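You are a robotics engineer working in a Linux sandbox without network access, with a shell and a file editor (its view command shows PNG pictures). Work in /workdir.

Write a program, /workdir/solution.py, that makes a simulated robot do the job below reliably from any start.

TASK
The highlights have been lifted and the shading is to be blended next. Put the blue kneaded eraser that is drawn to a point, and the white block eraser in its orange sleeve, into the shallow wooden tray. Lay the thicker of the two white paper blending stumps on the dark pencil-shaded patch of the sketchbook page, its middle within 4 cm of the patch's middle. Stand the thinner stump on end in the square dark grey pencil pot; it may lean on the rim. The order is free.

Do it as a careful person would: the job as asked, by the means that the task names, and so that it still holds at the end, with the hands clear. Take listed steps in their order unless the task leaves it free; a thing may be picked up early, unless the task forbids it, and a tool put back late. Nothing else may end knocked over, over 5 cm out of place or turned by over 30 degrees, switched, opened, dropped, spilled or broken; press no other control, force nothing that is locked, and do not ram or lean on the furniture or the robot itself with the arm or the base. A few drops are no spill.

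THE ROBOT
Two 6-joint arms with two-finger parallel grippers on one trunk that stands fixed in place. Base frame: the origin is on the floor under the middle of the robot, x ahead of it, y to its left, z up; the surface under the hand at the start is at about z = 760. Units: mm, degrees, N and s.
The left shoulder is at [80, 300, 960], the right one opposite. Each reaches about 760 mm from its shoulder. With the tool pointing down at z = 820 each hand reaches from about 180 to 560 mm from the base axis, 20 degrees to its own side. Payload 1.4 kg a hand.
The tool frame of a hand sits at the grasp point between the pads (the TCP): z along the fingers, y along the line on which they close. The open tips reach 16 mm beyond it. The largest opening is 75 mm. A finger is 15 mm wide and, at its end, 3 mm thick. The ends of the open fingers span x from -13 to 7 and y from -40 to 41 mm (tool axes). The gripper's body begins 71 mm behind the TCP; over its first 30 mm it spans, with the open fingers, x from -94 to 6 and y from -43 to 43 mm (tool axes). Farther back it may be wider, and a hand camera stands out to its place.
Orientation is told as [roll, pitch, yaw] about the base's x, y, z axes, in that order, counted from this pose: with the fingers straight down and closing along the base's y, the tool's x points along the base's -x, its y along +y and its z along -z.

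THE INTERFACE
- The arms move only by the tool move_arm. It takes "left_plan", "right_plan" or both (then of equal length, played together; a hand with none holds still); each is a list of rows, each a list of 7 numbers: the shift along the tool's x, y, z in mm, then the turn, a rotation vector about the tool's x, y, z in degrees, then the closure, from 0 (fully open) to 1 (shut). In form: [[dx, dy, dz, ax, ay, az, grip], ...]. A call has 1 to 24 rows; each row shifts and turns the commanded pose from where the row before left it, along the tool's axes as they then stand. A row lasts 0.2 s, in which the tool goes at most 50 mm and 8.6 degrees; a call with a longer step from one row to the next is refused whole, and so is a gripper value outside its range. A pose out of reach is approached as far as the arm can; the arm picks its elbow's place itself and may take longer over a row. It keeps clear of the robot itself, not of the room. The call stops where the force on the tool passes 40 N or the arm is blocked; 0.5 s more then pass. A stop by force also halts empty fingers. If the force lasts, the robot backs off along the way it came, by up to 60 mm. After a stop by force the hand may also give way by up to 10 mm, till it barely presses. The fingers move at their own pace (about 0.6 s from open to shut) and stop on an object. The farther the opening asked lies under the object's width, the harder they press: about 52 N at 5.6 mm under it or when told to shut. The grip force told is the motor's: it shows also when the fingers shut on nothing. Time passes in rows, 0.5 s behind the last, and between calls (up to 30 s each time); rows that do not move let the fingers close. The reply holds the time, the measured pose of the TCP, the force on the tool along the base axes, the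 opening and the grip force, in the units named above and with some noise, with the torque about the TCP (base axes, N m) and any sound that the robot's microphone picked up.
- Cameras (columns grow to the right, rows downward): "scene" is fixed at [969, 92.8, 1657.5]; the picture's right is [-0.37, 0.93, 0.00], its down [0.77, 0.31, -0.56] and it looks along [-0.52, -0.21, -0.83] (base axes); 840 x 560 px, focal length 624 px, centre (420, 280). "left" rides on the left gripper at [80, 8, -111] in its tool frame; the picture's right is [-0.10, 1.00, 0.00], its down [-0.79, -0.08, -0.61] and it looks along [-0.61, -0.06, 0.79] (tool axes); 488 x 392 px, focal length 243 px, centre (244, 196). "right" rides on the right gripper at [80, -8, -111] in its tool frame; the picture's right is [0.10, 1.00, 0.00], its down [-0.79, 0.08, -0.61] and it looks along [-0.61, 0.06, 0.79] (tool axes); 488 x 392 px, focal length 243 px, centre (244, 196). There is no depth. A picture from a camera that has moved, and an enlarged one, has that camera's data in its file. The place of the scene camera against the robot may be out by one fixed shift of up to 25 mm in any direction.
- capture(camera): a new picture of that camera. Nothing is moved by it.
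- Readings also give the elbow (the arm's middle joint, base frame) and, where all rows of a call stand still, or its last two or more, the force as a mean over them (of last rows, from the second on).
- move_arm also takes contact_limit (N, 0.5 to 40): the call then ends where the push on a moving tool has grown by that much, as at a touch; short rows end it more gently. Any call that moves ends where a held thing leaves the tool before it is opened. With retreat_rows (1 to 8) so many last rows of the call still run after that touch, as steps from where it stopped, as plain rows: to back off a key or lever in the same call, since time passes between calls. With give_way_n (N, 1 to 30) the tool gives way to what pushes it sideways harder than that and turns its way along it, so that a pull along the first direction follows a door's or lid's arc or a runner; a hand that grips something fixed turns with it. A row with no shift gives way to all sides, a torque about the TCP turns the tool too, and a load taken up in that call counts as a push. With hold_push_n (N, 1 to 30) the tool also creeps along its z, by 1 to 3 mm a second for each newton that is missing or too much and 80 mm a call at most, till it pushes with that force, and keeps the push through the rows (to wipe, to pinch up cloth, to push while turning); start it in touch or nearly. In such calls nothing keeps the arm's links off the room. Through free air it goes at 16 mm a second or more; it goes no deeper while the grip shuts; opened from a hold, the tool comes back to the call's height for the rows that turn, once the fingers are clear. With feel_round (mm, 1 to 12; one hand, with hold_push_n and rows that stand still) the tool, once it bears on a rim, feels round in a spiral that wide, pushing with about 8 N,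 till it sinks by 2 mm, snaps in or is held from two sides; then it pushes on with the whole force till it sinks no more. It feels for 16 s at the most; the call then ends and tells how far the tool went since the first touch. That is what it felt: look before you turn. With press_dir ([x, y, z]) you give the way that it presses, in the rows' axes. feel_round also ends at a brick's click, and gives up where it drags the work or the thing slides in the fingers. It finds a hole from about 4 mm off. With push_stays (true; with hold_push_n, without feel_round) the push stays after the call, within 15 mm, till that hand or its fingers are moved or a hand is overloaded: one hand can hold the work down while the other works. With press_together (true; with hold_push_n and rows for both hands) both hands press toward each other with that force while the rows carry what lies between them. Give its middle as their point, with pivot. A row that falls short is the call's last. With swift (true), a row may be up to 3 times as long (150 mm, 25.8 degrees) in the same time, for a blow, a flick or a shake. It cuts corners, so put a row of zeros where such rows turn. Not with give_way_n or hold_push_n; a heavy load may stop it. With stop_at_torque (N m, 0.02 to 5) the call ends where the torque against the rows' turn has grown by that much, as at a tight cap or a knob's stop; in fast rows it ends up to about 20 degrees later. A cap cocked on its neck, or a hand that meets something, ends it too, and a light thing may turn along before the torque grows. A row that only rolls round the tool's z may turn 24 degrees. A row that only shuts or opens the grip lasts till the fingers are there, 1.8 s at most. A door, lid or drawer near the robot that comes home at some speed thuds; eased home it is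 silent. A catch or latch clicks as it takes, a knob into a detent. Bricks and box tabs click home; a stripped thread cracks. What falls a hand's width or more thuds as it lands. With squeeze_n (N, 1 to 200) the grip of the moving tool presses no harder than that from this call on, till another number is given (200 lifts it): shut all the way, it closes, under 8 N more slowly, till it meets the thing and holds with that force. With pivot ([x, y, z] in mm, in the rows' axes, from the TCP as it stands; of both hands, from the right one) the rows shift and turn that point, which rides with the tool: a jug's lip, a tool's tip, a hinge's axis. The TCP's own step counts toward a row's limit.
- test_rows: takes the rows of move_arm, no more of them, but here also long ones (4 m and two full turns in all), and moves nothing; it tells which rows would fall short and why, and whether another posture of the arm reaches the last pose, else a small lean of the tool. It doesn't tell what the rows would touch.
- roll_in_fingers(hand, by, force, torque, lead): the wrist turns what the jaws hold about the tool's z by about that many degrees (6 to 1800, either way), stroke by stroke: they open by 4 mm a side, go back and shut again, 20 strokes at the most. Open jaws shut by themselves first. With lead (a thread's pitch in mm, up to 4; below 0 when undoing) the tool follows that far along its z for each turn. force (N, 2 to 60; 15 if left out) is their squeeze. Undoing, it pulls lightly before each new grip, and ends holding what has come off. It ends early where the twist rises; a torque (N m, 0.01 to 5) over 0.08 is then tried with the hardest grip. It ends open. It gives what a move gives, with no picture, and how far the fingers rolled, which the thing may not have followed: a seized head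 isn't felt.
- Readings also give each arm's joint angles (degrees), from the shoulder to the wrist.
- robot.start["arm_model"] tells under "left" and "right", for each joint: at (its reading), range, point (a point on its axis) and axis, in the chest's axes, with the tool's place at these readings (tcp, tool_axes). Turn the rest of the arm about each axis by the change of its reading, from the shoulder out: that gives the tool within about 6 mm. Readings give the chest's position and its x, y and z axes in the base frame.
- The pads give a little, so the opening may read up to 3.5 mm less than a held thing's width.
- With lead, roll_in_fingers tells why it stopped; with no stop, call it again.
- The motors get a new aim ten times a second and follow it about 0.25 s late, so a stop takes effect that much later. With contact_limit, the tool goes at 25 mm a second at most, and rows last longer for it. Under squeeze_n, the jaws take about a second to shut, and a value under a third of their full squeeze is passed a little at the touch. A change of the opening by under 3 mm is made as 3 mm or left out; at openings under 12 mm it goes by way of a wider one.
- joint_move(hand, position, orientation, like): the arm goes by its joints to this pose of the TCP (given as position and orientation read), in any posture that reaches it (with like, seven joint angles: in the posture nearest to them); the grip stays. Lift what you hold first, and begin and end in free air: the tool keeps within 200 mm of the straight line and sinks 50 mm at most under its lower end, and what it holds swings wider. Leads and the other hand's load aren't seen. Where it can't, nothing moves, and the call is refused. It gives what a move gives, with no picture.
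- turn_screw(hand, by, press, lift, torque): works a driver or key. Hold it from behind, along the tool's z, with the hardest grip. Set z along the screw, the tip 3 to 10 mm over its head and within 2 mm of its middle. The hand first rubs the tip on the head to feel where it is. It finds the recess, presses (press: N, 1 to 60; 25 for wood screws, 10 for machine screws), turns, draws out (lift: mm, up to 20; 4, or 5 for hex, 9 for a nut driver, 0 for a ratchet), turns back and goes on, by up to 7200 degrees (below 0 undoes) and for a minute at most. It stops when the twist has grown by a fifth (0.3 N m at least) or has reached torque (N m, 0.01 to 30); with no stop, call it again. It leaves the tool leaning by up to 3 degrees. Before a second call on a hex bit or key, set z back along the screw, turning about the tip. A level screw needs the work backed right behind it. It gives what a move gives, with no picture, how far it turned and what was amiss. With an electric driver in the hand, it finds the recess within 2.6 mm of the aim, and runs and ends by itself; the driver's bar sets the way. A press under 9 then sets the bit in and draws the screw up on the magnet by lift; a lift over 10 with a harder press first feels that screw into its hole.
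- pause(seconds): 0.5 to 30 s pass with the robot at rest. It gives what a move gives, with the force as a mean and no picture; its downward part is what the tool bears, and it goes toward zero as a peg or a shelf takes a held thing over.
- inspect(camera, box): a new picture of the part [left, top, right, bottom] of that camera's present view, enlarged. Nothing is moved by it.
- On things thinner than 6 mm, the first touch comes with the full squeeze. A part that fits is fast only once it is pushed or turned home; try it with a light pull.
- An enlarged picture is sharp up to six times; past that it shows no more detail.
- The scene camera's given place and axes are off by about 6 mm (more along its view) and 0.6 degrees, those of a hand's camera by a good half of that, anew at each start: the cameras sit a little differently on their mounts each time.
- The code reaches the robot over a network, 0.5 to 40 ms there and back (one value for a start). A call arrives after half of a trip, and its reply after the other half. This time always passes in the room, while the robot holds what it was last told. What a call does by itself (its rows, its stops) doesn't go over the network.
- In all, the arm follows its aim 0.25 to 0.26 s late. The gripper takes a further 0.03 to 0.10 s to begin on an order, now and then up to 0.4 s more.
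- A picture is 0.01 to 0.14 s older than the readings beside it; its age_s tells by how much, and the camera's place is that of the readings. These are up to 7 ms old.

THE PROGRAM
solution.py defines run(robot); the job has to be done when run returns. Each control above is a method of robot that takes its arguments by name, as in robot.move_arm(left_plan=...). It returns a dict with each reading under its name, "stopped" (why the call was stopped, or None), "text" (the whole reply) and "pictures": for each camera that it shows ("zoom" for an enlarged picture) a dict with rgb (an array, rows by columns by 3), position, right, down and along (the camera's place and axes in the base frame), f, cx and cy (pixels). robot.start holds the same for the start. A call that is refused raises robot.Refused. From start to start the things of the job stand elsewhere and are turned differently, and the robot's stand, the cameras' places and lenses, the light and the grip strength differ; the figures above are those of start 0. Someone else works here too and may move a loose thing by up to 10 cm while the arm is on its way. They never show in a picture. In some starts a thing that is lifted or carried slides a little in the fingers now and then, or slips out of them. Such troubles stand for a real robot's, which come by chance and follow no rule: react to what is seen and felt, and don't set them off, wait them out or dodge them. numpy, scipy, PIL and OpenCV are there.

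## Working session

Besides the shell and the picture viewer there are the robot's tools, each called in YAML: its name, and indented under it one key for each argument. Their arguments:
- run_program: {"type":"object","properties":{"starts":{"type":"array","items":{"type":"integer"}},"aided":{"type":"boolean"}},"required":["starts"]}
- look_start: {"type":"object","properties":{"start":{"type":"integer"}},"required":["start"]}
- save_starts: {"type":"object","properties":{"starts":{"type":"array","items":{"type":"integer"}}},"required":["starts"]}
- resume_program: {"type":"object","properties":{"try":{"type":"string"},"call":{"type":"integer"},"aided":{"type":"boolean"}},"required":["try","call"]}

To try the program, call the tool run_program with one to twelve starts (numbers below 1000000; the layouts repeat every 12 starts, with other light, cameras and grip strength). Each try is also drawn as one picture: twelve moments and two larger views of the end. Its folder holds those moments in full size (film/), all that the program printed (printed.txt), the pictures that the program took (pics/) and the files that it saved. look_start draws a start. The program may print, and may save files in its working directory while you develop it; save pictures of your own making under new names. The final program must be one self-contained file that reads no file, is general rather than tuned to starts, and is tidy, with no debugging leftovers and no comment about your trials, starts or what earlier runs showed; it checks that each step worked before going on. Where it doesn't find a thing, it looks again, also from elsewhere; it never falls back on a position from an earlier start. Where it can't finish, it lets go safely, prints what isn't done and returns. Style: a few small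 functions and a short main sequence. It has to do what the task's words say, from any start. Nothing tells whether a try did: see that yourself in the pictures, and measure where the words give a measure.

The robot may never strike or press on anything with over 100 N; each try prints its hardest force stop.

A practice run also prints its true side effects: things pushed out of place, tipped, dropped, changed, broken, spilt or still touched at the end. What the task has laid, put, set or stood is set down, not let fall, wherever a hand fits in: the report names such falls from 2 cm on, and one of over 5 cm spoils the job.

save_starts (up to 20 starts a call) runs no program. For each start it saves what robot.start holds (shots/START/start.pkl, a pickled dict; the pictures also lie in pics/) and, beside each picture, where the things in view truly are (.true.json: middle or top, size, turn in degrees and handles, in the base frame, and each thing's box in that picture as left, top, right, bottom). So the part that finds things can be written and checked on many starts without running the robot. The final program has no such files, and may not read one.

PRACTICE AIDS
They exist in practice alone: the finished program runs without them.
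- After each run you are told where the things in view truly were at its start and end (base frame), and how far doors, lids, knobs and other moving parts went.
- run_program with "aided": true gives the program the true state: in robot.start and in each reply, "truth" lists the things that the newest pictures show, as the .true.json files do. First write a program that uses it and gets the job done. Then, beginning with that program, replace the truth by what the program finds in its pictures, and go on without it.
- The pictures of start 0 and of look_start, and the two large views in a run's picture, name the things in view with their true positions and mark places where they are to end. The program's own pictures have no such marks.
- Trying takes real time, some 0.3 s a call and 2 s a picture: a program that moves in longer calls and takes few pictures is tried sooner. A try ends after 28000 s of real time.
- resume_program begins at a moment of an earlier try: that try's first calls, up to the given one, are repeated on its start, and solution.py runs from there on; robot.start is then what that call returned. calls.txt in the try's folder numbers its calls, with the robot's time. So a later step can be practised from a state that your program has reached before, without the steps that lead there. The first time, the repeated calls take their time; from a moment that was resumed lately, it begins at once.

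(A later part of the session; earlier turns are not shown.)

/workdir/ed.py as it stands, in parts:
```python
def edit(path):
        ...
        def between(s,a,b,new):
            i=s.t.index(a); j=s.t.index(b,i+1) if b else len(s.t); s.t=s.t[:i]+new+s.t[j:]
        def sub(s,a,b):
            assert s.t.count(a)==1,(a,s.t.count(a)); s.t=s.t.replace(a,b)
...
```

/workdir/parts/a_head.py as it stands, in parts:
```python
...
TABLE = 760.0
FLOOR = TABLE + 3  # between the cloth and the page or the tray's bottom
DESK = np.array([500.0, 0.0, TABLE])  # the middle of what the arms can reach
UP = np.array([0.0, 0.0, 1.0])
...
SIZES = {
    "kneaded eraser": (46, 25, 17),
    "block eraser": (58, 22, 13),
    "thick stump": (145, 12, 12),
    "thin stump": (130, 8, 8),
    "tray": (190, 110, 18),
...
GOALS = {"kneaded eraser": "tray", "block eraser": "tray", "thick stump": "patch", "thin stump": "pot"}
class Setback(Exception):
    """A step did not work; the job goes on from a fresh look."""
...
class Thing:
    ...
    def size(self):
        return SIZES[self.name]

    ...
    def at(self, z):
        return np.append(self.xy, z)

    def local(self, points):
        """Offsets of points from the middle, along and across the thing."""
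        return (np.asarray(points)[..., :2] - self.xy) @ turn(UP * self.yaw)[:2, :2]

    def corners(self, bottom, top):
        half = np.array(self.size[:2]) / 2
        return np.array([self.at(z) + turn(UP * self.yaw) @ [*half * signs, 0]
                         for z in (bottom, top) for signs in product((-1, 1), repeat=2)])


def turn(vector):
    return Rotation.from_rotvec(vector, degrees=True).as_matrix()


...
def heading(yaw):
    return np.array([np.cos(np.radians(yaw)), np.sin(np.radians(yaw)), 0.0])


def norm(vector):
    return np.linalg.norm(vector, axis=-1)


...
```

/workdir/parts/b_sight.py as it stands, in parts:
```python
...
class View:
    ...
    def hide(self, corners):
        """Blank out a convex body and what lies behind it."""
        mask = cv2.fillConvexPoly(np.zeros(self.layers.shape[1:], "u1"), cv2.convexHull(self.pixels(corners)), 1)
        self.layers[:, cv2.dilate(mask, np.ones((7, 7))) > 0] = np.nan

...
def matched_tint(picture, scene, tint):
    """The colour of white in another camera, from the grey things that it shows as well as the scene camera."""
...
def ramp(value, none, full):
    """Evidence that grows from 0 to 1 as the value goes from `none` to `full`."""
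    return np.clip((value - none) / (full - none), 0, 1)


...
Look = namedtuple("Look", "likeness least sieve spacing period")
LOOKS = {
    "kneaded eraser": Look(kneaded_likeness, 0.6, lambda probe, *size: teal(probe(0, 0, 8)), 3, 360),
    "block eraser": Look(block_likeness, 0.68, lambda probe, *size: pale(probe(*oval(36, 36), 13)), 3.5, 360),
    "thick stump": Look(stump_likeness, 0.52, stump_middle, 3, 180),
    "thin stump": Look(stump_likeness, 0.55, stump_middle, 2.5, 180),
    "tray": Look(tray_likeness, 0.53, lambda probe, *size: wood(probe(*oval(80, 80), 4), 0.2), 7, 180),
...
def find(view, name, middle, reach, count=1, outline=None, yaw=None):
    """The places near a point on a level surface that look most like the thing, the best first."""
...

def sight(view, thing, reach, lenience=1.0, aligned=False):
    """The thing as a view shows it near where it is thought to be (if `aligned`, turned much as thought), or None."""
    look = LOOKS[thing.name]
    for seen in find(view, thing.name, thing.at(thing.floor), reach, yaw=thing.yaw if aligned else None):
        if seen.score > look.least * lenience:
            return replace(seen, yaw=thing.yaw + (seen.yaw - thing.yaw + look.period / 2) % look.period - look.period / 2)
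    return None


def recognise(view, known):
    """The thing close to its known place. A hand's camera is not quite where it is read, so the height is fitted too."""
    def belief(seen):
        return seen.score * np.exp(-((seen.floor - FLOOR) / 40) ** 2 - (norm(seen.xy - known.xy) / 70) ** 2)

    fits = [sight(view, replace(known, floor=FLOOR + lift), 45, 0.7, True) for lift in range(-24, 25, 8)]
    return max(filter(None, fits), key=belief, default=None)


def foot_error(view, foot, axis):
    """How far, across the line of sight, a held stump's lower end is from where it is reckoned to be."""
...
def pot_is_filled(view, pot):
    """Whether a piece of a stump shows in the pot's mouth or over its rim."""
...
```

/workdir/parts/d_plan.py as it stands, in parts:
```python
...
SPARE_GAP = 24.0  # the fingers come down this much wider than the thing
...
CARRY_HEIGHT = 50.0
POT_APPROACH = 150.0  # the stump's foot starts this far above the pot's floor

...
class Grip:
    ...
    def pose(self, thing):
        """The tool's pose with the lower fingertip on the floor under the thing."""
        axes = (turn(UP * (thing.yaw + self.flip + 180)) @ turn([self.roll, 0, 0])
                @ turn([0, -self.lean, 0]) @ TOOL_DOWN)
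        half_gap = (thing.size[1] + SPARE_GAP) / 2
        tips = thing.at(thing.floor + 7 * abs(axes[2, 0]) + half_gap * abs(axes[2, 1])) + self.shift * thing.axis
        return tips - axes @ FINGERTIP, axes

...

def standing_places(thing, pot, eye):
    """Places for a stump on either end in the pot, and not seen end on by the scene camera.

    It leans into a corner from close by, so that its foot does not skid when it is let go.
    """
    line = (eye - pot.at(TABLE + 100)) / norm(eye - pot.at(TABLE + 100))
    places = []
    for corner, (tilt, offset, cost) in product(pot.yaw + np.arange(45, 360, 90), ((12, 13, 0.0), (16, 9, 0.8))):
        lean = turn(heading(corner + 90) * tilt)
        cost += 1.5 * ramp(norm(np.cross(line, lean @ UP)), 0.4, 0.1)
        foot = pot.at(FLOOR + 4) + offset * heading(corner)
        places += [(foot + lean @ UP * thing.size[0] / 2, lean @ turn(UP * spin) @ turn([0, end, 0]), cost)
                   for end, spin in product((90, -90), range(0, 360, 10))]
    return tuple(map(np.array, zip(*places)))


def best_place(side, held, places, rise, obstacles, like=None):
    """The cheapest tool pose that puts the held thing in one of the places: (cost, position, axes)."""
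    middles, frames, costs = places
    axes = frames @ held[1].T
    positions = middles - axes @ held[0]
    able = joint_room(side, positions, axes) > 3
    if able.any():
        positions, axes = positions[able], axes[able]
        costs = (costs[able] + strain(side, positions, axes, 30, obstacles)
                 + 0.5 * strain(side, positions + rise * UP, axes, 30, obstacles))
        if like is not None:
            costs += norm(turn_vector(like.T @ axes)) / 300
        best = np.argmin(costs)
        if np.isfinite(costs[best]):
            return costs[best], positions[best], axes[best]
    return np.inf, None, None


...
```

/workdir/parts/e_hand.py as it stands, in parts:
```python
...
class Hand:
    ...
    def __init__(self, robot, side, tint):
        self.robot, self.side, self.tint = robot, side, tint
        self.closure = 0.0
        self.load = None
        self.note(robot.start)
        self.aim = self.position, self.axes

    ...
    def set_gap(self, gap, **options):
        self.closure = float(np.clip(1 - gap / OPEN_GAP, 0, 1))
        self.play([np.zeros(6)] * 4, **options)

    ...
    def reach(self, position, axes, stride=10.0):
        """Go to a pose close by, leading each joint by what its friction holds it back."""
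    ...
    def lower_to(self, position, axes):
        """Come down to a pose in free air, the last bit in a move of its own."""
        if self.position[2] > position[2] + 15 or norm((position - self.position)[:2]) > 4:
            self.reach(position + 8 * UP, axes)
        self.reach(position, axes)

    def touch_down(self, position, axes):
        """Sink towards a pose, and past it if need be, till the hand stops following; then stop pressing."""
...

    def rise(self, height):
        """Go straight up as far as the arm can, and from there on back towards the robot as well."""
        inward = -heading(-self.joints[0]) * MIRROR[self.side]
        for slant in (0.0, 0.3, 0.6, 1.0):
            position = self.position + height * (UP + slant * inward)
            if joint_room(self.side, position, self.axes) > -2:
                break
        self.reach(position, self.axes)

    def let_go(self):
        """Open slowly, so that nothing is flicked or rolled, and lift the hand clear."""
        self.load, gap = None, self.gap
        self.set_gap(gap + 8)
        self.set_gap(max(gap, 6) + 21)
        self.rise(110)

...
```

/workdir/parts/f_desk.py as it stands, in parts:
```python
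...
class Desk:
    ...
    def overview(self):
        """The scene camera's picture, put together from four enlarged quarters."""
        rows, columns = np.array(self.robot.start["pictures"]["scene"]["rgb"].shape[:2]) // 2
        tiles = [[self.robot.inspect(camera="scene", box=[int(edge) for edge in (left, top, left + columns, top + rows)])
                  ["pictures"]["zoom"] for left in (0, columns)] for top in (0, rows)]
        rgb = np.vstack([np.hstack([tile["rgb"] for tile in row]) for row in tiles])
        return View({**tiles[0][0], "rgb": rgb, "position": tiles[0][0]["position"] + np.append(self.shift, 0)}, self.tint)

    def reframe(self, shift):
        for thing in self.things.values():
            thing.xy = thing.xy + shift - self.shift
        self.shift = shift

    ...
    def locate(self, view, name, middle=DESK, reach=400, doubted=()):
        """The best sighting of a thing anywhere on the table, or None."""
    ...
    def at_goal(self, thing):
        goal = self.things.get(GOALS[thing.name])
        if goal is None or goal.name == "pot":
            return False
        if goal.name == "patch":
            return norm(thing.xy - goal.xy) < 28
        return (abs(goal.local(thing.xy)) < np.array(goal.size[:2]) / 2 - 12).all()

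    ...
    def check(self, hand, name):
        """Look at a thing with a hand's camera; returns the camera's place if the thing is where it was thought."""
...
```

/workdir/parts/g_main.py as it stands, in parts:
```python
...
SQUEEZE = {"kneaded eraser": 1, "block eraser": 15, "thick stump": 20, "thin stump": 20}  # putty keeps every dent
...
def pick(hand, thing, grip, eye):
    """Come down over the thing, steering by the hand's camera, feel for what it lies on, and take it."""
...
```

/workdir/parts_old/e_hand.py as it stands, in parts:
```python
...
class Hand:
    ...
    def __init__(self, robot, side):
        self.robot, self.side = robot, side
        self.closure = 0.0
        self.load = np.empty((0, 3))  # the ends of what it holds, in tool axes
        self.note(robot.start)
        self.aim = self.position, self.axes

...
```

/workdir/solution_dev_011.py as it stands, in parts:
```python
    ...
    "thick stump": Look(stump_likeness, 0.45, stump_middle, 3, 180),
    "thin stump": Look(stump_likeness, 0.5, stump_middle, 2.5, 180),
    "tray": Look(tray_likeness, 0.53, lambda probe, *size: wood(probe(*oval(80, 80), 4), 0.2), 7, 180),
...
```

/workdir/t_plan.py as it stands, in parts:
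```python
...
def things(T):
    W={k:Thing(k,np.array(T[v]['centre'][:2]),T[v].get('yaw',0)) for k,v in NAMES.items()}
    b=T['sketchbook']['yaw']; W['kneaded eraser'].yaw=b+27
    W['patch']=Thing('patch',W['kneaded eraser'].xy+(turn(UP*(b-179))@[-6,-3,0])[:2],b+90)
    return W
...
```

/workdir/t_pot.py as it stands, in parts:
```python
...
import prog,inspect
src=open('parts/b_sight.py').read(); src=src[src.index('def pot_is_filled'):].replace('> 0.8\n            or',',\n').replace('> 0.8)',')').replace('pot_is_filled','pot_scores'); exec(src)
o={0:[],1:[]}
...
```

```bash
cd /workdir && cat parts/f_desk* parts/g_main* parts/x_dev*; cat build.sh ed.py
```

```text
# ---------------------------------------------------------------- keeping track of the desk

LOOKOUT_JOINTS = [np.array([swing, 12.0, 100.0, 55.0, 90.0, 0.0]) for swing in (-5, 25, 55)]


class Desk:
    """Where the things are, in the frame in which the hands move."""

    def __init__(self, robot):
        self.robot = robot
        self.tint = tint_of(robot.start["pictures"]["scene"])
        self.hands = {side: Hand(robot, side, self.tint) for side in MIRROR}
        self.things, self.view, self.outline = {}, None, None
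        self.laid, self.arrived = set(), set()  # let go at its goal; seen there
        self.doubted = []  # sightings that a closer look did not bear out
        self.tried = {name: [] for name in GOALS}  # grips that have not brought a thing to its goal
        self.shift, self.shifts = np.zeros(2), []  # how far the scene camera is out

    def obstacles(self, name):
        return [thing for thing in self.things.values() if thing.name not in (name, "patch")]

    def overview(self):
        """The scene camera's picture, put together from four enlarged quarters."""
        rows, columns = np.array(self.robot.start["pictures"]["scene"]["rgb"].shape[:2]) // 2
        tiles = [[self.robot.inspect(camera="scene", box=[int(edge) for edge in (left, top, left + columns, top + rows)])
                  ["pictures"]["zoom"] for left in (0, columns)] for top in (0, rows)]
        rgb = np.vstack([np.hstack([tile["rgb"] for tile in row]) for row in tiles])
        return View({**tiles[0][0], "rgb": rgb, "position": tiles[0][0]["position"] + np.append(self.shift, 0)}, self.tint)

    def reframe(self, shift):
        for thing in self.things.values():
            thing.xy = thing.xy + shift - self.shift
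        self.shift = shift

    def settle(self):
        """Go back from what the last posture saw to what all postures agree on."""
        if self.shifts:
            self.reframe(np.median(self.shifts, 0))

    def locate(self, view, name, middle=DESK, reach=400, doubted=()):
        """The best sighting of a thing anywhere on the table, or None."""
        found = find(view, name, np.append(middle[:2], FLOOR), reach, 3, self.outline)
        twin = self.things.get("thick stump") if name == "thin stump" else None
        for thing in found:
            thing.score *= 0.85 ** sum(other.name == name and norm(other.xy - thing.xy) < 40 for other in doubted)
        found = [thing for thing in found if thing.score > LOOKS[name].least
                 and not (twin and (abs(twin.local(thing.xy)) < [60, 18]).all())]
        return max(found, key=lambda thing: thing.score, default=None)

    def at_goal(self, thing):
        goal = self.things.get(GOALS[thing.name])
        if goal is None or goal.name == "pot":
            return False
        if goal.name == "patch":
            return norm(thing.xy - goal.xy) < 28
        return (abs(goal.local(thing.xy)) < np.array(goal.size[:2]) / 2 - 12).all()

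    def survey(self):
        """With the arms out of the way, find every thing and see which have arrived."""
        for hand in self.hands.values():
            with suppress(Setback):
                hand.park()
        self.settle()
        self.view = view = self.overview()
        self.outline = table_outline(view)
        for name in ("headphones", "tray", "patch", "pot"):
            if seen := self.locate(view, name):
                self.things[name] = seen
        pot = self.things.get("pot")
        filled = pot is not None and pot_is_filled(view, pot)
        if pot:
            view.hide(pot.corners(TABLE, TABLE + pot.size[2]))
        for name, goal in GOALS.items():
            self.things.pop(name, None)
            seen = None
            if name in self.laid and goal != "pot":
                seen = sight(view, replace(self.things[goal], name=name, floor=FLOOR), 75, lenience=0.6)
            if not (seen and self.at_goal(seen)) and not (goal == "pot" and filled and name in self.laid):
                seen = self.locate(view, name, doubted=self.doubted)
            if seen:
                self.things[name] = seen
        self.arrived = {name for name, goal in GOALS.items()
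                        if (self.at_goal(self.things[name]) if name in self.things else goal == "pot" and filled)}

    def is_done(self, name):
        """What fell into its place is laid again, unless it is out of the fingers' way in the pot."""
        return name in self.arrived and (name in self.laid or GOALS[name] == "pot")

    def search(self, name):
        """Look over the table with the hands' cameras for a thing that the scene camera does not show."""
        for hand in self.hands.values():
            for joints in LOOKOUT_JOINTS:
                hand.travel(*pose_for(hand.side, joints))
                view = hand.view()
                for other in self.obstacles(name):
                    if other.size[2] > 50:
                        view.hide(other.corners(TABLE, TABLE + other.size[2]))
                if seen := self.locate(view, name, hand.position, 300):
                    self.things[name] = seen
                    return
            hand.park()
        self.doubted.clear()
        raise Setback(f"the {name} is nowhere to be seen")

    def check(self, hand, name):
        """Look at a thing with a hand's camera; returns the camera's place if the thing is where it was thought."""
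        known, view = self.things[name], hand.view()
        near, best = recognise(view, known), sight(view, known, 130)
        seen = best if near is None or (best and best.score > 1.4 * near.score) else near
        if seen is None:
            self.doubted.append(known)
            raise Setback(f"the {name} is not where it was")
        offset = seen.xy - known.xy
        in_place = norm(offset) < (35 if self.shifts else 50) and abs(seen.yaw - known.yaw) < 25
        if in_place:
            self.reframe(self.shift + offset)
            self.shifts.append(self.shift)
        self.things[name] = seen
        return view.origin if in_place else None


# ---------------------------------------------------------------- the job

SQUEEZE = {"kneaded eraser": 1, "block eraser": 15, "thick stump": 20, "thin stump": 20}  # putty keeps every dent
GAP_WHEN_HELD = {"kneaded eraser": (5, 28), "block eraser": (9, 26), "thick stump": (8.8, 14), "thin stump": (4.5, 8.8)}
ATTEMPTS = 6


def places_for(desk, name):
    """Where a thing may end, and from what height it is brought down there."""
    thing, goal = desk.things[name], desk.things[GOALS[name]]
    if goal.name == "pot":
        return standing_places(thing, goal, desk.view.origin), POT_APPROACH
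    return goal_places(thing, goal, desk.obstacles(name)), CARRY_HEIGHT


def halfway_places(desk, name):
    """Free places on the cloth from which the thing can be taken to its goal with a plain grip."""
    thing, obstacles = desk.things[name], desk.obstacles(name)
    onward, grip = choose_grip(thing, *places_for(desk, name), obstacles, anywhere=True)
    middles, spots = square(DESK, 300, 25), []
    middles = middles[(desk.outline.find_simplex(middles[:, None, :2] + np.transpose(oval(170, 170))) >= 0).all(-1)]
    footprint = np.meshgrid(np.linspace(-1, 1, 11) * (thing.size[0] / 2 + 25), np.linspace(-40, 40, 7))
    for yaw in range(0, 360, 20) if grip else ():
        free = np.nan_to_num(cloth(desk.view.prober(middles, heading(yaw), False)(*footprint, 0))).mean(-1)
        position, axes = grip.pose(Thing(name, np.zeros(2), yaw))
        costs = 20 * (1 - free) + strain(grip.side, middles * [1, 1, 0] + position, axes[None], 32, obstacles)
        spots += [(middles[i, :2], yaw + flip, onward + costs[i])
                  for i in np.argsort(costs)[:12] if free[i] > 0.9 for flip in (0, 180)]
    return lying_places(thing, spots, obstacles) if spots else None


def plan(desk, name, failed):
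    """A grip for the thing, and places to lay it halfway if its goal is awkward to reach in one go."""
    thing, obstacles = desk.things[name], desk.obstacles(name)
    cost, grip = choose_grip(thing, *places_for(desk, name), obstacles, failed)
    if cost > 3.5 and (halfway := halfway_places(desk, name)):
        detour, other_grip = choose_grip(thing, halfway, CARRY_HEIGHT, obstacles, failed)
        if detour + 0.5 < cost:
            return other_grip, halfway
    if grip is None:
        raise Setback(f"neither hand can take the {name} there")
    return grip, None


def approach(desk, name):
    """Bring a hand over the thing, planning anew if it has been moved meanwhile."""
    failed = list(desk.tried[name])
    for _ in range(4):
        grip, halfway = plan(desk, name, failed)
        desk.tried[name] = failed + [grip]
        hand = desk.hands[grip.side]
        for other in desk.hands.values():
            if other is not hand:
                other.park()
        hand.travel(*grip.look_pose(desk.things[name]))
        eye = desk.check(hand, name)
        thing = desk.things[name]
        if eye is not None and joint_room(grip.side, *grip.pose(thing)) > 2:
            return hand, grip, eye, halfway
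    raise Setback(f"the {name} does not stay within reach")


def pick(hand, thing, grip, eye):
    """Come down over the thing, steering by the hand's camera, feel for what it lies on, and take it."""
    hand.set_gap(thing.size[1] + SPARE_GAP, squeeze_n=SQUEEZE[thing.name])
    for height in (45, 24):
        position, axes = grip.pose(thing)
        hand.lower_to(position + height * UP, axes)
        view = hand.view()
        seen = sight(view, thing, 15, lenience=0.8, aligned=True)
        if seen and (abs(thing.local(seen.xy)) < [20, 11]).all():
            thing, eye = seen, view.origin
    position, axes = grip.pose(thing)
    hand.touch_down(position, axes)
    # The camera's ray to the thing ends at the height that was felt.
    lift, ray = hand.position[2] - position[2], thing.at(thing.floor + thing.size[2] / 2) - eye
    thing = replace(thing, xy=thing.xy + ray[:2] * lift / ray[2], floor=thing.floor + lift)
    position, axes = grip.pose(thing)
    if norm(position - hand.position) > 6:
        hand.rise(10)
        hand.lower_to(position + 8 * UP, axes)
        hand.touch_down(position, axes)
    source = hand.position, hand.axes
    hand.shut()
    if not GAP_WHEN_HELD[thing.name][0] < hand.gap < GAP_WHEN_HELD[thing.name][1]:
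        raise Setback(f"the fingers did not close on the {thing.name}")
    middle, axes = held_at(*source, thing)
    hand.load = Load((middle, axes), middle + np.outer(np.linspace(-0.5, 0.5, 7), axes[:, 0] * thing.size[0]), source)
    hand.rise(CARRY_HEIGHT)


def destination(desk, hand, name, places, rise):
    _, position, axes = best_place(hand.side, hand.load.held, places, rise, desk.obstacles(name), hand.axes)
    if position is None:
        raise Setback(f"the hand cannot set the {name} down there")
    return position, axes


def lay(desk, hand, name):
    """Look at the goal from over its near end, and set the thing down on it."""
    for _ in range(4):
        position, axes = destination(desk, hand, name, *places_for(desk, name))
        lookout = desk.things[GOALS[name]].at(position[2] + CARRY_HEIGHT) + 35 * axes[:, 0] * [1, 1, 0]
        if not np.isfinite(strain(hand.side, lookout, axes, 30, desk.obstacles(name))):
            lookout = position + CARRY_HEIGHT * UP
        hand.travel(lookout, axes, desk.obstacles(name))
        if desk.check(hand, GOALS[name]) is not None:
            return hand.set_down(*destination(desk, hand, name, *places_for(desk, name)), desk.obstacles(name))
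    raise Setback(f"the {GOALS[name]} does not stay in place")


def hover_over_pot(desk, hand, name):
    """Hold the stump upright over the pot; returns the pose that stands it inside, and a view of both."""
    for _ in range(4):
        position, axes = destination(desk, hand, name, *places_for(desk, name))
        hand.travel(position + POT_APPROACH * UP, axes, desk.obstacles(name))
        hand.reach(position + POT_APPROACH * UP, axes)
        known, view = desk.things["pot"], desk.overview()
        seen = sight(view, replace(known, floor=TABLE), 130, lenience=0.75)
        if seen is None:
            break
        desk.things["pot"] = seen
        if norm(seen.xy - known.xy) < 15:
            return position + np.append(seen.xy - known.xy, 0), axes, view
    raise Setback("the pot is not where it was")


def stand(desk, hand, name):
    """Steer the stump's foot into the pot by the scene camera, and let go once it bears on the bottom."""
    position, axes, view = hover_over_pot(desk, hand, name)
    foot, top = sorted(hand.load.points[[0, -1]], key=lambda end: (axes @ end)[2])
    upward = (top - foot) / norm(top - foot)
    for height in (POT_APPROACH, 112):
        if height != POT_APPROACH:
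            hand.lower_to(position + height * UP, axes)
            view = desk.overview()
        error = foot_error(view, hand.position + hand.axes @ foot, hand.axes @ upward)
        if error is not None:
            position, foot = position - error, foot + error @ hand.axes
            hand.reach(position + height * UP, axes)
    hand.lower_to(position + 32 * UP, axes)
    hand.touch_down(position - 4 * UP, axes)
    hand.rise(1)
    hand.let_go()


def transfer(desk, name):
    for needed in (GOALS[name], name):
        if needed not in desk.things:
            desk.search(needed)
    desk.laid.discard(name)
    hand, grip, eye, halfway = approach(desk, name)
    pick(hand, desk.things[name], grip, eye)
    desk.settle()
    if halfway:
        hand.set_down(*destination(desk, hand, name, halfway, CARRY_HEIGHT), desk.obstacles(name))
        desk.tried[name].clear()
    else:
        (stand if GOALS[name] == "pot" else lay)(desk, hand, name)
        desk.laid.add(name)


def back_off(desk, name):
    """After a setback, put back what a hand still holds, and lift it clear."""
    for hand in desk.hands.values():
        with suppress(Setback):
            if hand.load:
                hand.set_gap(0)
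                hand.rise(max(0, TABLE + 140 - (hand.position + hand.load.points @ hand.axes.T)[:, 2].min()))
                hand.set_down(*hand.load.source, desk.obstacles(name))
        with suppress(Setback):
            if hand.load or hand.position[2] < TABLE + 100:
                hand.let_go()


def run(robot):
    desk = Desk(robot)
    desk.survey()
    for name in [name for _ in range(2) for name in GOALS for _ in range(ATTEMPTS // 2)]:
        if desk.is_done(name):
            continue
        try:
            transfer(desk, name)
        except Setback as setback:
            print(f"Setback with the {name}: {setback}")
            back_off(desk, name)
        desk.survey()
    for name, goal in GOALS.items():
        print(f"The {name} is at the {goal}." if name in desk.arrived else f"Not done: the {name} is not at the {goal}.")
# dev only
import pickle, sys, time
LOG=[]; LAST={}
NAMES={'kneaded eraser':'pointed kneaded eraser','block eraser':'white block eraser','thick stump':'thick blending stump','thin stump':'thin blending stump','tray':'wooden tool tray','pot':'pencil pot','book':'sketchbook','phone':'mobile phone'}
DBG=open('dbg.txt','w'); CUR=['']
def dbg(*a): print(len(LOG)-1,*a,file=DBG,flush=True)
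def stack():
    f=sys._getframe(2); o=[]
    while f and f.f_code.co_name!='run':
        if f.f_code.co_name[0] not in '<_' and f.f_code.co_name not in('f','w','keep'): o.append(f.f_code.co_name)
        f=f.f_back
    return '/'.join(o[::-1])
class Spy:
    def __init__(s,r): s.r=r; s.start=r.start; s.Refused=r.Refused; s.keep('start',{},r.start)
    def keep(s,n,k,rep):
        T={t['name']:t for t in rep.get('truth') or []}
        for a,b in NAMES.items():
            if b in T:
                t={x:y for x,y in T[b].items() if x not in('name','size')}
                if a in LAST and a!=CUR[0] and norm(np.subtract(t['centre'],LAST[a]['centre']))>4: dbg('MOVED',a,np.subtract(t['centre'],LAST[a]['centre']),stack())
                LAST[a]=t
        LOG.append(dict(call=n,args=k,tag=stack()+':'+CUR[0],truth=dict(LAST),reply={a:b for a,b in rep.items() if a not in('truth','text')}))
        if rep.get('stopped'): dbg('STOP',rep['stopped'],stack())
    def __getattr__(s,n):
        def f(**k):
            rep=getattr(s.r,n)(**k); s.keep(n,k,rep); return rep
        return f
def tell(t):
    if t is None: return 'None'
    if t.name in LAST:
        T=LAST[t.name]; u=Thing(t.name,np.array(T['centre'][:2]),T.get('yaw',t.yaw)); d=u.local(t.xy)
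        return f'{t.name[:5]} {t.score:.2f} ({d[0]:.0f},{d[1]:.0f},{(t.yaw-u.yaw+45)%90-45:.0f})'
    return f'{t.name[:5]} {t.score:.2f} {t.xy.round()} {t.yaw:.0f}'
def wrap(owner,name,after):
    g=getattr(owner,name) if owner else globals()[name]
    def w(*a,**k):
        r=g(*a,**k); after(r,*a,**k); return r
    if owner: setattr(owner,name,w)
    else: globals()[name]=w
wrap(None,'sight',lambda r,v,t,*a,**k: 'recognise' in stack() or dbg(' sight',stack().split('/')[-1],tell(r)))
wrap(None,'recognise',lambda r,v,t: dbg(' recog',tell(r),r and r.floor-FLOOR))
wrap(None,'foot_error',lambda r,v,f,a: dbg(' foot',None if r is None else r.round(),f.round(),LAST.get('thin stump')))
wrap(None,'plan',lambda r,d,n,f: dbg('plan',n,*vars(r[0]).values(),'RELAY' if r[1] else ''))
wrap(Desk,'survey',lambda r,d: dbg('survey',d.shift.round(),sorted(x[:5] for x in d.arrived),'|'.join(tell(t) for t in d.things.values())))
wrap(Hand,'touch_down',lambda r,h,p,a: dbg(' touch',(h.position-p).round(),h.gap))
wrap(None,'pick',lambda r,h,*a: dbg(' gap',h.gap))
_transfer=transfer
def transfer(desk,name):
    CUR[0]=name
    try: _transfer(desk,name)
    except Setback as e: dbg('SETBACK',e); raise
_run=run
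def run(robot):
    try: _run(Spy(robot))
    finally:
        for n in GOALS:
            if n in LAST:
                T=LAST[n]; g=LAST.get(GOALS[n])
                dbg('end',n,Thing('tray',np.array(g['centre'][:2]),g['yaw']).local(T['centre']).round() if g else T['centre'],T['centre'][2],T.get('foot_top_z'))
        pickle.dump(LOG,open('log.pkl','wb'))
cd /workdir; cat parts/{a_head,b_sight,c_arm,d_plan,e_hand,f_desk,g_main}.py > solution.py
[ "$1" = dev ] && cat parts/x_dev.py >> solution.py
python -m py_compile solution.py; wc -l solution.py
def edit(path):
    class Ed:
        def __enter__(s): s.t=open(path).read(); return s
        def __exit__(s,*a):
            if a[0] is None: open(path,'w').write(s.t)
        def between(s,a,b,new):
            i=s.t.index(a); j=s.t.index(b,i+1) if b else len(s.t); s.t=s.t[:i]+new+s.t[j:]
        def sub(s,a,b):
            assert s.t.count(a)==1,(a,s.t.count(a)); s.t=s.t.replace(a,b)
    return Ed()
```

```bash
cd /workdir && cat > /tmp/e1.py <<'EOF'
import sys; sys.path.insert(0,'/workdir')
from ed import edit
with edit('parts/b_sight.py') as e:
    e.sub('Look(kneaded_likeness, 0.6,','Look(kneaded_likeness, 0.75,')
    e.sub('"thin stump": Look(stump_likeness, 0.55,','"thin stump": Look(stump_likeness, 0.5,')
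    e.between('def sight(view','def recognise','''def sight(view, thing, reach, lenience=1.0, aligned=False):
    """The thing as a view shows it near where it is thought to be (if `aligned`, turned much as thought), or None."""
    found = find(view, thing.name, thing.at(thing.floor), reach, yaw=thing.yaw if aligned else None)
    return turned_like(found[0], thing) if found and found[0].score > LOOKS[thing.name].least * lenience else None


def turned_like(seen, known):
    """The sighting with that of its equal-looking turns which is nearest to the known one."""
    period = LOOKS[seen.name].period
    return replace(seen, yaw=known.yaw + (seen.yaw - known.yaw + period / 2) % period - period / 2)


''')
with edit('parts/d_plan.py') as e:
    e.between('def standing_places','def best_place','''def standing_places(thing, pot, eye):
    """Places for a stump on either end in the pot's middle, leaning to a corner and not seen end on by the scene camera."""
    line = (eye - pot.at(TABLE + 100)) / norm(eye - pot.at(TABLE + 100))
    places = []
    for corner, (tilt, cost) in product(pot.yaw + np.arange(45, 360, 90), ((12, 0.0), (16, 0.8))):
        lean = turn(heading(corner + 90) * tilt)
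        cost += 1.5 * ramp(norm(np.cross(line, lean @ UP)), 0.4, 0.1)
        places += [(pot.at(FLOOR) + lean @ UP * thing.size[0] / 2, lean @ turn(UP * spin) @ turn([0, end, 0]), cost)
                   for end, spin in product((90, -90), range(0, 360, 10))]
    return tuple(map(np.array, zip(*places)))


''')
    e.sub("POT_APPROACH = 150.0  # the stump's foot starts this far above the pot's floor","POT_APPROACH = 154.0  # the stump's foot starts this far above the pot's floor")
with edit('parts/e_hand.py') as e:
    e.sub('''        self.robot, self.side, self.tint = robot, side, tint
''','''        self.robot, self.side = robot, side
        self.tint = matched_tint(robot.start["pictures"][side], robot.start["pictures"]["scene"], tint)
''')
    e.sub('''    def rise(self, height):''','''    def touch_along(self, position, axes, ray, onward=0.0):
        """Touch down at a pose that is known only to lie along a camera's ray; returns how far it was out.

        The height that is felt tells where on the ray it is. The hand ends there, shifted by `onward`.
        """
        self.touch_down(position, axes)
        error = ray * (self.position[2] - position[2]) / ray[2]
        position = position + error + onward
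        if norm(position - self.position) > 6:
            self.rise(10)
            self.lower_to(position + 8 * UP, axes)
            self.touch_down(position, axes)
        return error

    def rise(self, height):''')
with edit('parts/f_desk.py') as e:
    e.sub('''        self.doubted = []  # sightings that a closer look did not bear out
''','''        self.surveyed = set()  # placed by the scene camera alone
        self.doubted = []  # sightings that a closer look did not bear out
''')
    e.between('    def locate(','    def at_goal','''    def locate(self, view, name, middle=DESK, reach=400, lenience=1.0):
        """The best sighting of a thing anywhere on the table, or None. The thick stump is not taken for the thin one."""
        found = find(view, name, np.append(middle[:2], FLOOR), reach, 3, self.outline)
        if name == "thin stump" and "thick stump" in self.things:
            window = [60, 18] if view is self.view else [90, 45]
            found = [thing for thing in found if (abs(self.things["thick stump"].local(thing.xy)) > window).any()]
        for thing in found if view is self.view else ():
            thing.score *= 0.85 ** sum(other.name == name and norm(other.xy - thing.xy) < 40 for other in self.doubted)
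        best = max(found, key=lambda thing: thing.score, default=None)
        return best if best and best.score > LOOKS[name].least * lenience else None

''')
    e.between('        for name in ("headphones", "tray"','    def is_done','''        self.surveyed = set()
        for name in ("headphones", "tray", "patch", "pot"):
            self.enter(self.locate(view, name))
        pot = self.things.get("pot")
        filled = bool(pot and self.tried["thin stump"] and pot_is_filled(view, pot))
        if pot:
            view.hide(pot.corners(TABLE, TABLE + pot.size[2]))
        for name, goal in GOALS.items():
            self.things.pop(name, None)
            seen = None
            if name in self.laid and goal != "pot":
                seen = sight(view, replace(self.things[goal], name=name, floor=FLOOR), 75, lenience=0.55)
            if not (seen and self.at_goal(seen)):
                seen = self.locate(view, name, lenience=1.4 if goal == "pot" and filled and name in self.laid else 1)
            self.enter(seen)
        self.arrived = {name for name, goal in GOALS.items()
                        if (self.at_goal(self.things[name]) if name in self.things else goal == "pot" and filled)}

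    def enter(self, seen):
        if seen:
            self.things[seen.name] = seen
            self.surveyed.add(seen.name)

''')
    e.between('    def check(',None,'''    def check(self, hand, name):
        """Look at a thing with a hand's camera; returns the camera's place if the thing is where it was thought."""
        known, view = self.things[name], hand.view()
        near, best = recognise(view, known), self.locate(view, name, known.xy, 130)
        seen = turned_like(best, known) if best and (near is None or best.score > 1.4 * near.score) else near
        if seen is None:
            self.doubted.append(known)
            raise Setback(f"the {name} is not where it was")
        offset = seen.xy - known.xy
        in_place = norm(offset) < (35 if self.shifts else 50) and abs(seen.yaw - known.yaw) < 25
        if in_place and name in self.surveyed and norm(self.shift + offset) < 60:
            self.reframe(self.shift + offset)
            self.shifts.append(self.shift)
        self.surveyed.discard(name)
        self.things[name] = seen
        return view.origin if in_place else None


''')
with edit('parts/g_main.py') as e:
    e.between('def pick(','    source = hand.position','''def pick(hand, thing, grip, eye):
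    """Come down over the thing, steering by the hand's camera, feel for what it lies on, and take it."""
    hand.set_gap(thing.size[1] + SPARE_GAP, squeeze_n=SQUEEZE[thing.name])
    scores = [thing.score]
    for height in (45, 24):
        position, axes = grip.pose(thing)
        hand.lower_to(position + height * UP, axes)
        view = hand.view()
        seen = sight(view, thing, 15, lenience=0.75, aligned=True)
        if seen and (abs(thing.local(seen.xy)) < [20, 11]).all():
            thing, eye = seen, view.origin
            scores.append(seen.score)
    if max(scores) < 0.85 * LOOKS[thing.name].least:
        raise Setback(f"from close by, that does not look like the {thing.name}")
    error = hand.touch_along(*grip.pose(thing), thing.at(thing.floor + thing.size[2] / 2) - eye)
    thing = replace(thing, xy=thing.xy + error[:2], floor=thing.floor + error[2])
''')
    e.between('    for height in (POT_APPROACH, 112):','def transfer','''    for height in (POT_APPROACH, 116):
        if height != POT_APPROACH:
            hand.lower_to(position + height * UP, axes)
            view = desk.overview()
        error = foot_error(view, hand.position + hand.axes @ foot, hand.axes @ upward)
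        if error is not None:
            position, foot = position - error, foot + error @ hand.axes
            hand.reach(position + height * UP, axes)
    ray = hand.position + hand.axes @ foot - view.origin
    # Let go far from the rim, the stump would topple onto it and its foot would skid.
    lean = axes @ upward * [1, 1, 0]
    hand.lower_to(position + 36 * UP, axes)
    hand.touch_along(position, axes, ray, onward=lean * (POT_CORNER / norm(lean) - SIZES["pot"][2]))
    hand.rise(1)
    hand.let_go()


''')
    e.sub('ATTEMPTS = 6\n','POT_CORNER = 34.0  # how far towards a corner the stump is held where it passes the rim\nATTEMPTS = 6\n')
EOF
python /tmp/e1.py && bash build.sh dev && cat t_sc.py t_set.py t_pot.py | head -120
```

```text
1182 solution.py
# scene views (surveys) of all logs: true and false scores.  usage: t_sc.py name...
from t_set import *
import os
def build():
    os.makedirs('scenes',exist_ok=True)
    for r in sorted(x[5:] for x in glob.glob('runs/0*') if x[5:8]>='009'):
        if os.path.exists(f'scenes/{r}.pkl') or not os.path.exists(f'runs/{r}/log.pkl'): continue
        LL=L(r); o=[]; last=None
        if 'scene' not in LL[0]['reply'].get('pictures',{}): continue
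        tint=tint_of(LL[0]['reply']['pictures']['scene'])
        I=[i for i,e in enumerate(LL) if e['call']=='inspect' and ('tile' in e['tag'] or 'survey' in e['tag'])][3::4]
        for i in I:
            key=[np.round(np.array(t['centre'])/8).tolist() for t in LL[i]['truth'].values()]
            if key==last or not key: continue
            last=key; R=[LL[j]['reply']['pictures']['zoom'] for j in range(i-3,i+1)]
            p=dict(R[0],rgb=np.vstack([np.hstack([R[0]['rgb'],R[1]['rgb']]),np.hstack([R[2]['rgb'],R[3]['rgb']])]))
            o.append(dict(run=r,i=i,p=p,tint=tint,truth=LL[i]['truth'],first=not o))
        pickle.dump(o,open(f'scenes/{r}.pkl','wb'))
def scenes(first=True,since=''):
    for f in sorted(glob.glob('scenes/*')):
        if f[7:]<since: continue
        for e in pickle.load(open(f,'rb')):
            if e['first'] or not first: yield e
def sc_eval(names,first=True,since=''):
    rows={n:[] for n in names}
    for e in scenes(first,since):
        v=View(e['p'],e['tint']); ol=table_outline(v)
        for name in names:
            if name not in e['truth'] or (name!='pot' and e['truth'][name]['centre'][2]>785): continue
            t=true_thing(e,name); F=find(v,name,DESK+[0,0,3],400,4,ol)
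            good=[f for f in F if norm(f.xy-t.xy)<50]; bad=[f for f in F if norm(f.xy-t.xy)>75]
            if name=='thin stump': bad=[f for f in bad if norm(f.xy-true_thing(e,'thick stump').xy)>70]
            rows[name].append((good[0].score if good else 0,bad[0].score if bad else 0,e['run'].split('start')[1]+'/'+str(e['i']),None))
    for n in names: print(n); report(rows[n])
if __name__=='__main__':
    build(); sc_eval([next(k for k in SIZES if k.startswith(n)) for n in sys.argv[1:]])
from data import *
from prog import *
def entries(name,keys):
    for f in sorted(glob.glob('sets/*')):
        for e in pickle.load(open(f,'rb')):
            tag,n=e['tag'].split(':')
            if any(k in tag for k in keys.split('|')) and (n==name or GOALS.get(n)==name) and name in e['truth']: yield e
def mkview(e):
    v=View(e['p'],e['tint'])
    for part in silhouette(e['gap']): v.hide(e['pos']+part@e['ax'].T)
    return v
def true_thing(e,name):
    T=e['truth'][name]; return Thing(name,np.array(T['centre'][:2]),T.get('yaw',e['truth'].get('book',{'yaw':0})['yaw']-161))
def evaluate(name,keys='approach|hover|near|pick',reach=130):
    rows=[]
    for e in entries(name,keys):
        t=true_thing(e,name)
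        if norm(t.xy-e['pos'][:2])>130 or e['truth'][name]['centre'][2]>785: continue
        F=find(mkview(e),name,t.at(FLOOR),reach,4)
        good=[f for f in F if (abs(t.local(f.xy))<[50,28]).all() and (name=='kneaded eraser' or abs((f.yaw-t.yaw+90)%180-90)<14)]
        bad=[f for f in F if not (abs(t.local(f.xy))<[70,28]).all()]
        rows.append((good[0].score if good else 0,bad[0].score if bad else 0,e['run'][-2:].strip('t')+'/'+str(e['i']),e))
    return rows
def report(rows):
    print(len(rows),'true low:',*[f'{a:.2f}({c})' for a,b,c,_ in sorted(rows,key=lambda r:r[0])[:10]],'| med',np.median([r[0] for r in rows]).round(2))
    print('   false high:',*[f'{b:.2f}({c})' for a,b,c,_ in sorted(rows,key=lambda r:-r[1])[:7]],'| med',np.median([r[1] for r in rows]).round(2))
if __name__=='__main__':
    for n in sys.argv[1:]:
        name=next(k for k in SIZES if k.startswith(n)); print(name); report(evaluate(name))
from t_sc import *
import prog,inspect
src=open('parts/b_sight.py').read(); src=src[src.index('def pot_is_filled'):].replace('> 0.8\n            or',',\n').replace('> 0.8)',')').replace('pot_is_filled','pot_scores'); exec(src)
o={0:[],1:[]}
for e in scenes(False):
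    if 'thin stump' not in e['truth'] or 'pot' not in e['truth']: continue
    full=e['truth']['thin stump']['centre'][2]>790
    if not full and not e['first']: continue
    v=View(e['p'],e['tint']); pot=find(v,'pot',true_thing(e,'pot').at(FLOOR),70)[0]
    a,b=pot_scores(v,pot); o[full].append(f"{e['run'].split('start')[1]}:{a:.1f},{b:.2f}")
print('empty',*o[0]); print('full',*o[1])
```

```bash
cd /workdir && (timeout 550 python t_sc.py knead thin 2>&1 | tail -8)
```

```text
kneaded eraser
26 true low: 0.87(35/6) 0.99(21/6) 1.00(29/6) 1.00(120/7) 1.00(121/7) 1.00(122/7) 1.00(123/7) 1.00(124/7) 1.00(125/7) 1.00(126/7) | med 1.0
   false high: 0.78(24/6) 0.73(28/6) 0.73(127/7) 0.66(40/6) 0.65(35/6) 0.63(20/6) 0.63(23/6) | med 0.49
thin stump
26 true low: 0.51(40/6) 0.66(121/7) 0.90(28/6) 0.92(124/7) 0.94(25/6) 0.99(128/7) 1.00(120/7) 1.00(122/7) 1.00(123/7) 1.00(125/7) | med 1.0
   false high: 0.47(26/6) 0.46(38/6) 0.45(131/7) 0.44(121/7) 0.43(25/6) 0.43(129/7) 0.43(24/6) | med 0.42
```

run_program:
  starts: [35,40,48,49]
  aided: true

```text
start 35: the program ran to its end; ended at 290 s after 198 calls; force stops 0; side effects: none; picture: runs/016_start35/film.png
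truly, at the start (base frame, mm): pointed kneaded eraser middle [334.0, -95.0, 772.0]; wooden tool tray middle [352.0, 100.0, 769.0], turned 168.0 degrees; white block eraser middle [322.0, 255.0, 766.0], turned -96.0 degrees; thick blending stump middle [410.0, -220.0, 771.0], turned -180.0 degrees; sketchbook middle [449.0, -214.0, 763.0], turned 179.0 degrees; thin blending stump middle [418.0, 259.0, 764.0], turned -67.0 degrees; pencil pot middle [705.0, 109.0, 809.0], turned -42.0 degrees; thin paper sheet middle [505.0, -210.0, 765.0], its own corners [[659.0, -4.0, 764.0], [382.0, 15.0, 765.0], [351.0, -422.0, 765.0], [630.0, -414.0, 765.0]], 100% lying open; phone volume key middle [427.0, -138.0, 771.0], slid to -0.0 (shut 0.0, open 1.0); phone power key middle [427.0, -110.0, 771.0], slid to -0.0 (shut 0.0, open 1.0); mobile phone middle [466.0, -99.0, 771.0], turned 179.0 degrees; plain wooden pencil middle [674.0, -339.0, 763.0], turned 85.0 degrees; yellow pencil middle [630.0, -498.0, 764.0], turned -108.0 degrees; dark green pencil middle [651.0, -485.0, 764.0], turned -102.0 degrees; round kneaded eraser middle [729.0, -296.0, 769.0]; clear wrapper middle [733.0, -302.0, 761.0], its own corners [[752.0, -286.0, 760.0], [714.0, -277.0, 760.0], [715.0, -319.0, 761.0], [756.0, -323.0, 762.0]], 100% lying open
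truly, at the end (base frame, mm): pointed kneaded eraser middle [305.0, 109.0, 771.0]; wooden tool tray middle [352.0, 100.0, 769.0], turned 168.0 degrees; white block eraser middle [387.0, 90.0, 770.0], turned -178.0 degrees; thick blending stump middle [333.0, -108.0, 771.0], turned -95.0 degrees; sketchbook middle [449.0, -214.0, 763.0], turned 179.0 degrees; thin blending stump middle [745.0, 105.0, 825.0], turned 14.0 degrees; pencil pot middle [711.0, 108.0, 809.0], turned -46.0 degrees; sketchbook cover middle [432.0, -644.0, 763.0], turned to -0.0 degrees (shut 180.0, open 0.0)
truly, parts that move: phone volume key slides from 0 (shut) to 1 (open) mm: -0 at the start, -0 to -0 on the way, -0 at the end; phone power key slides from 0 (shut) to 1 (open) mm: -0 at the start, -0 to -0 on the way, -0 at the end; sketchbook cover turns from 180 (shut) to 0 (open) degrees: 0 at the start, 0 to 0 on the way, -0 at the end; headphones power key slides from 0 (shut) to 1 (open) mm: -0 at the start, -0 to -0 on the way, -0 at the end; plain ear cup turns from 0 (shut) to 95 (open) degrees: 0 at the start, 0 to 0 on the way, 0 at the end; keyed ear cup turns from 0 (shut) to 95 (open) degrees: 0 at the start, 0 to 0 on the way, 0 at the end
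The kneaded eraser is at the tray.
The block eraser is at the tray.
The thick stump is at the patch.
The thin stump is at the pot.

start 40: the program ran to its end; ended at 459 s after 306 calls; force stops 0; side effects: none; picture: runs/016_start40/film.png
truly, at the start (base frame, mm): pointed kneaded eraser middle [613.0, 102.0, 773.0]; wooden tool tray middle [462.0, -117.0, 769.0], turned 82.0 degrees; white block eraser middle [330.0, -84.0, 766.0], turned -16.0 degrees; thick blending stump middle [685.0, -25.0, 771.0], turned 178.0 degrees; sketchbook middle [724.0, -20.0, 763.0], turned 177.0 degrees; thin blending stump middle [223.0, -17.0, 764.0], turned 106.0 degrees; pencil pot middle [439.0, 175.0, 809.0], turned -91.0 degrees; plain ear cup middle [580.0, 299.0, 801.0], turned to 0.0 degrees (shut 0.0, open 95.0); folding headphones middle [618.0, 312.0, 784.0], turned -90.0 degrees; white eraser chip middle [616.0, 252.0, 762.0], turned -90.0 degrees; keyed ear cup middle [672.0, 321.0, 800.0], turned to 0.0 degrees (shut 0.0, open 95.0); sketchbook cover middle [693.0, -450.0, 755.0], turned to -2.0 degrees (shut 180.0, open 0.0); mobile phone middle [745.0, 94.0, 771.0], turned 177.0 degrees; eraser case lid middle [697.0, 580.0, 787.0], turned to -0.0 degrees (shut 0.0, open 120.0); eraser case middle [700.0, 580.0, 773.0], turned -90.0 degrees
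truly, at the end (base frame, mm): pointed kneaded eraser middle [473.0, -76.0, 771.0]; wooden tool tray middle [465.0, -116.0, 769.0], turned 82.0 degrees; white block eraser middle [460.0, -144.0, 770.0], turned -84.0 degrees; thick blending stump middle [607.0, 93.0, 771.0], turned -142.0 degrees; sketchbook middle [724.0, -20.0, 763.0], turned 177.0 degrees; thin blending stump middle [466.0, 153.0, 825.0], turned 120.0 degrees; pencil pot middle [440.0, 175.0, 809.0], turned -90.0 degrees
truly, parts that move: plain ear cup turns from 0 (shut) to 95 (open) degrees: 0 at the start, 0 to 0 on the way, 0 at the end; keyed ear cup turns from 0 (shut) to 95 (open) degrees: 0 at the start, 0 to 0 on the way, 0 at the end; sketchbook cover turns from 180 (shut) to 0 (open) degrees: -2 at the start, -2 to -2 on the way, -2 at the end; eraser case lid turns from 0 (shut) to 120 (open) degrees: -0 at the start, -0 to -0 on the way, -0 at the end; phone volume key slides from 0 (shut) to 1 (open) mm: -0 at the start, -0 to -0 on the way, -0 at the end; phone power key slides from 0 (shut) to 1 (open) mm: -0 at the start, -0 to -0 on the way, -0 at the end
Setback with the thick stump: the hand cannot set the thick stump down there
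Setback with the thick stump: the hand cannot set the thick stump down there
The kneaded eraser is at the tray.
The block eraser is at the tray.
The thick stump is at the patch.
The thin stump is at the pot.

start 48: the program ran to its end; ended at 362 s after 261 calls; force stops 0; side effects: none; picture: runs/016_start48/film.png
truly, at the start (base frame, mm): pointed kneaded eraser middle [384.0, -195.0, 772.0]; wooden tool tray middle [338.0, 7.0, 769.0], turned -3.0 degrees; white block eraser middle [468.0, 132.0, 766.0], turned -78.0 degrees; thick blending stump middle [460.0, -320.0, 771.0], turned -180.0 degrees; sketchbook middle [499.0, -314.0, 763.0], turned 179.0 degrees; thin blending stump middle [638.0, 151.0, 764.0], turned -36.0 degrees; pencil pot middle [717.0, 5.0, 809.0], turned 10.0 degrees; phone volume key middle [477.0, -238.0, 771.0], slid to -0.0 (shut 0.0, open 1.0); mobile phone middle [516.0, -199.0, 771.0], turned 179.0 degrees; thin paper sheet middle [555.0, -310.0, 765.0], its own corners [[709.0, -104.0, 764.0], [432.0, -85.0, 765.0], [401.0, -522.0, 765.0], [680.0, -514.0, 765.0]], 100% lying open; plain wooden pencil middle [724.0, -439.0, 763.0], turned 85.0 degrees; round kneaded eraser middle [779.0, -396.0, 769.0]; clear wrapper middle [783.0, -402.0, 761.0], its own corners [[802.0, -386.0, 760.0], [764.0, -377.0, 760.0], [765.0, -419.0, 761.0], [806.0, -423.0, 762.0]], 100% lying open; yellow pencil middle [680.0, -598.0, 764.0], turned -108.0 degrees; dark green pencil middle [701.0, -585.0, 764.0], turned -102.0 degrees; keyed ear cup middle [821.0, -222.0, 800.0], turned to 0.0 degrees (shut 0.0, open 95.0)
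truly, at the end (base frame, mm): pointed kneaded eraser middle [309.0, 14.0, 771.0]; wooden tool tray middle [338.0, 8.0, 769.0], turned -3.0 degrees; white block eraser middle [382.0, 15.0, 770.0], turned -33.0 degrees; thick blending stump middle [392.0, -205.0, 771.0], turned -93.0 degrees; sketchbook middle [499.0, -314.0, 763.0], turned 179.0 degrees; thin blending stump middle [716.0, 4.0, 806.0], turned -35.0 degrees; pencil pot middle [716.0, 4.0, 809.0], turned 10.0 degrees; pencil shaving middle [315.0, -473.0, 761.0], turned -180.0 degrees; sketchbook cover middle [482.0, -744.0, 763.0], turned to -0.0 degrees (shut 180.0, open 0.0)
truly, parts that move: phone volume key slides from 0 (shut) to 1 (open) mm: -0 at the start, -0 to -0 on the way, -0 at the end; keyed ear cup turns from 0 (shut) to 95 (open) degrees: 0 at the start, 0 to 0 on the way, 0 at the end; sketchbook cover turns from 180 (shut) to 0 (open) degrees: 0 at the start, 0 to 0 on the way, -0 at the end; plain ear cup turns from 0 (shut) to 95 (open) degrees: 0 at the start, 0 to 0 on the way, 0 at the end; phone power key slides from 0 (shut) to 1 (open) mm: -0 at the start, -0 to -0 on the way, -0 at the end
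The kneaded eraser is at the tray.
The block eraser is at the tray.
The thick stump is at the patch.
The thin stump is at the pot.

start 49: the program ran to its end; ended at 283 s after 205 calls; force stops 0; side effects: none; picture: runs/016_start49/film.png
truly, at the start (base frame, mm): pointed kneaded eraser middle [384.0, -195.0, 772.0]; wooden tool tray middle [387.0, 6.0, 769.0], turned -160.0 degrees; white block eraser middle [440.0, 185.0, 766.0], turned -153.0 degrees; thick blending stump middle [460.0, -320.0, 771.0], turned -180.0 degrees; sketchbook middle [499.0, -314.0, 763.0], turned 179.0 degrees; thin blending stump middle [420.0, 240.0, 764.0], turned 8.0 degrees; pencil pot middle [584.0, 50.0, 809.0], turned 125.0 degrees; phone volume key middle [477.0, -238.0, 771.0], slid to -0.0 (shut 0.0, open 1.0); mobile phone middle [516.0, -199.0, 771.0], turned 179.0 degrees; thin paper sheet middle [555.0, -310.0, 765.0], its own corners [[709.0, -104.0, 764.0], [432.0, -85.0, 765.0], [401.0, -522.0, 765.0], [680.0, -514.0, 765.0]], 100% lying open; pencil shaving middle [315.0, -473.0, 761.0], turned -180.0 degrees; plain wooden pencil middle [724.0, -439.0, 763.0], turned 85.0 degrees; round kneaded eraser middle [779.0, -396.0, 769.0]; clear wrapper middle [783.0, -402.0, 761.0], its own corners [[802.0, -386.0, 760.0], [764.0, -377.0, 760.0], [765.0, -419.0, 761.0], [806.0, -423.0, 762.0]], 100% lying open; yellow pencil middle [680.0, -598.0, 764.0], turned -108.0 degrees; dark green pencil middle [701.0, -585.0, 764.0], turned -102.0 degrees
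truly, at the end (base frame, mm): pointed kneaded eraser middle [356.0, -3.0, 771.0]; wooden tool tray middle [386.0, 7.0, 769.0], turned -160.0 degrees; white block eraser middle [420.0, 19.0, 770.0], turned -120.0 degrees; thick blending stump middle [398.0, -208.0, 771.0], turned -95.0 degrees; sketchbook middle [499.0, -314.0, 763.0], turned 179.0 degrees; thin blending stump middle [616.0, 41.0, 825.0], turned 8.0 degrees; pencil pot middle [584.0, 50.0, 809.0], turned 126.0 degrees; pencil shaving middle [315.0, -473.0, 761.0], turned -180.0 degrees; sketchbook cover middle [482.0, -744.0, 763.0], turned to -0.0 degrees (shut 180.0, open 0.0)
truly, parts that move: phone volume key slides from 0 (shut) to 1 (open) mm: -0 at the start, -0 to -0 on the way, -0 at the end; sketchbook cover turns from 180 (shut) to 0 (open) degrees: 0 at the start, 0 to 0 on the way, -0 at the end; phone power key slides from 0 (shut) to 1 (open) mm: -0 at the start, -0 to -0 on the way, -0 at the end; headphones power key slides from 0 (shut) to 1 (open) mm: -0 at the start, -0 to -0 on the way, -0 at the end; plain ear cup turns from 0 (shut) to 95 (open) degrees: 0 at the start, 0 to 0 on the way, 0 at the end; keyed ear cup turns from 0 (shut) to 95 (open) degrees: 0 at the start, 0 to 0 on the way, 0 at the end
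The kneaded eraser is at the tray.
The block eraser is at the tray.
The thick stump is at the patch.
The thin stump is at the pot.
```

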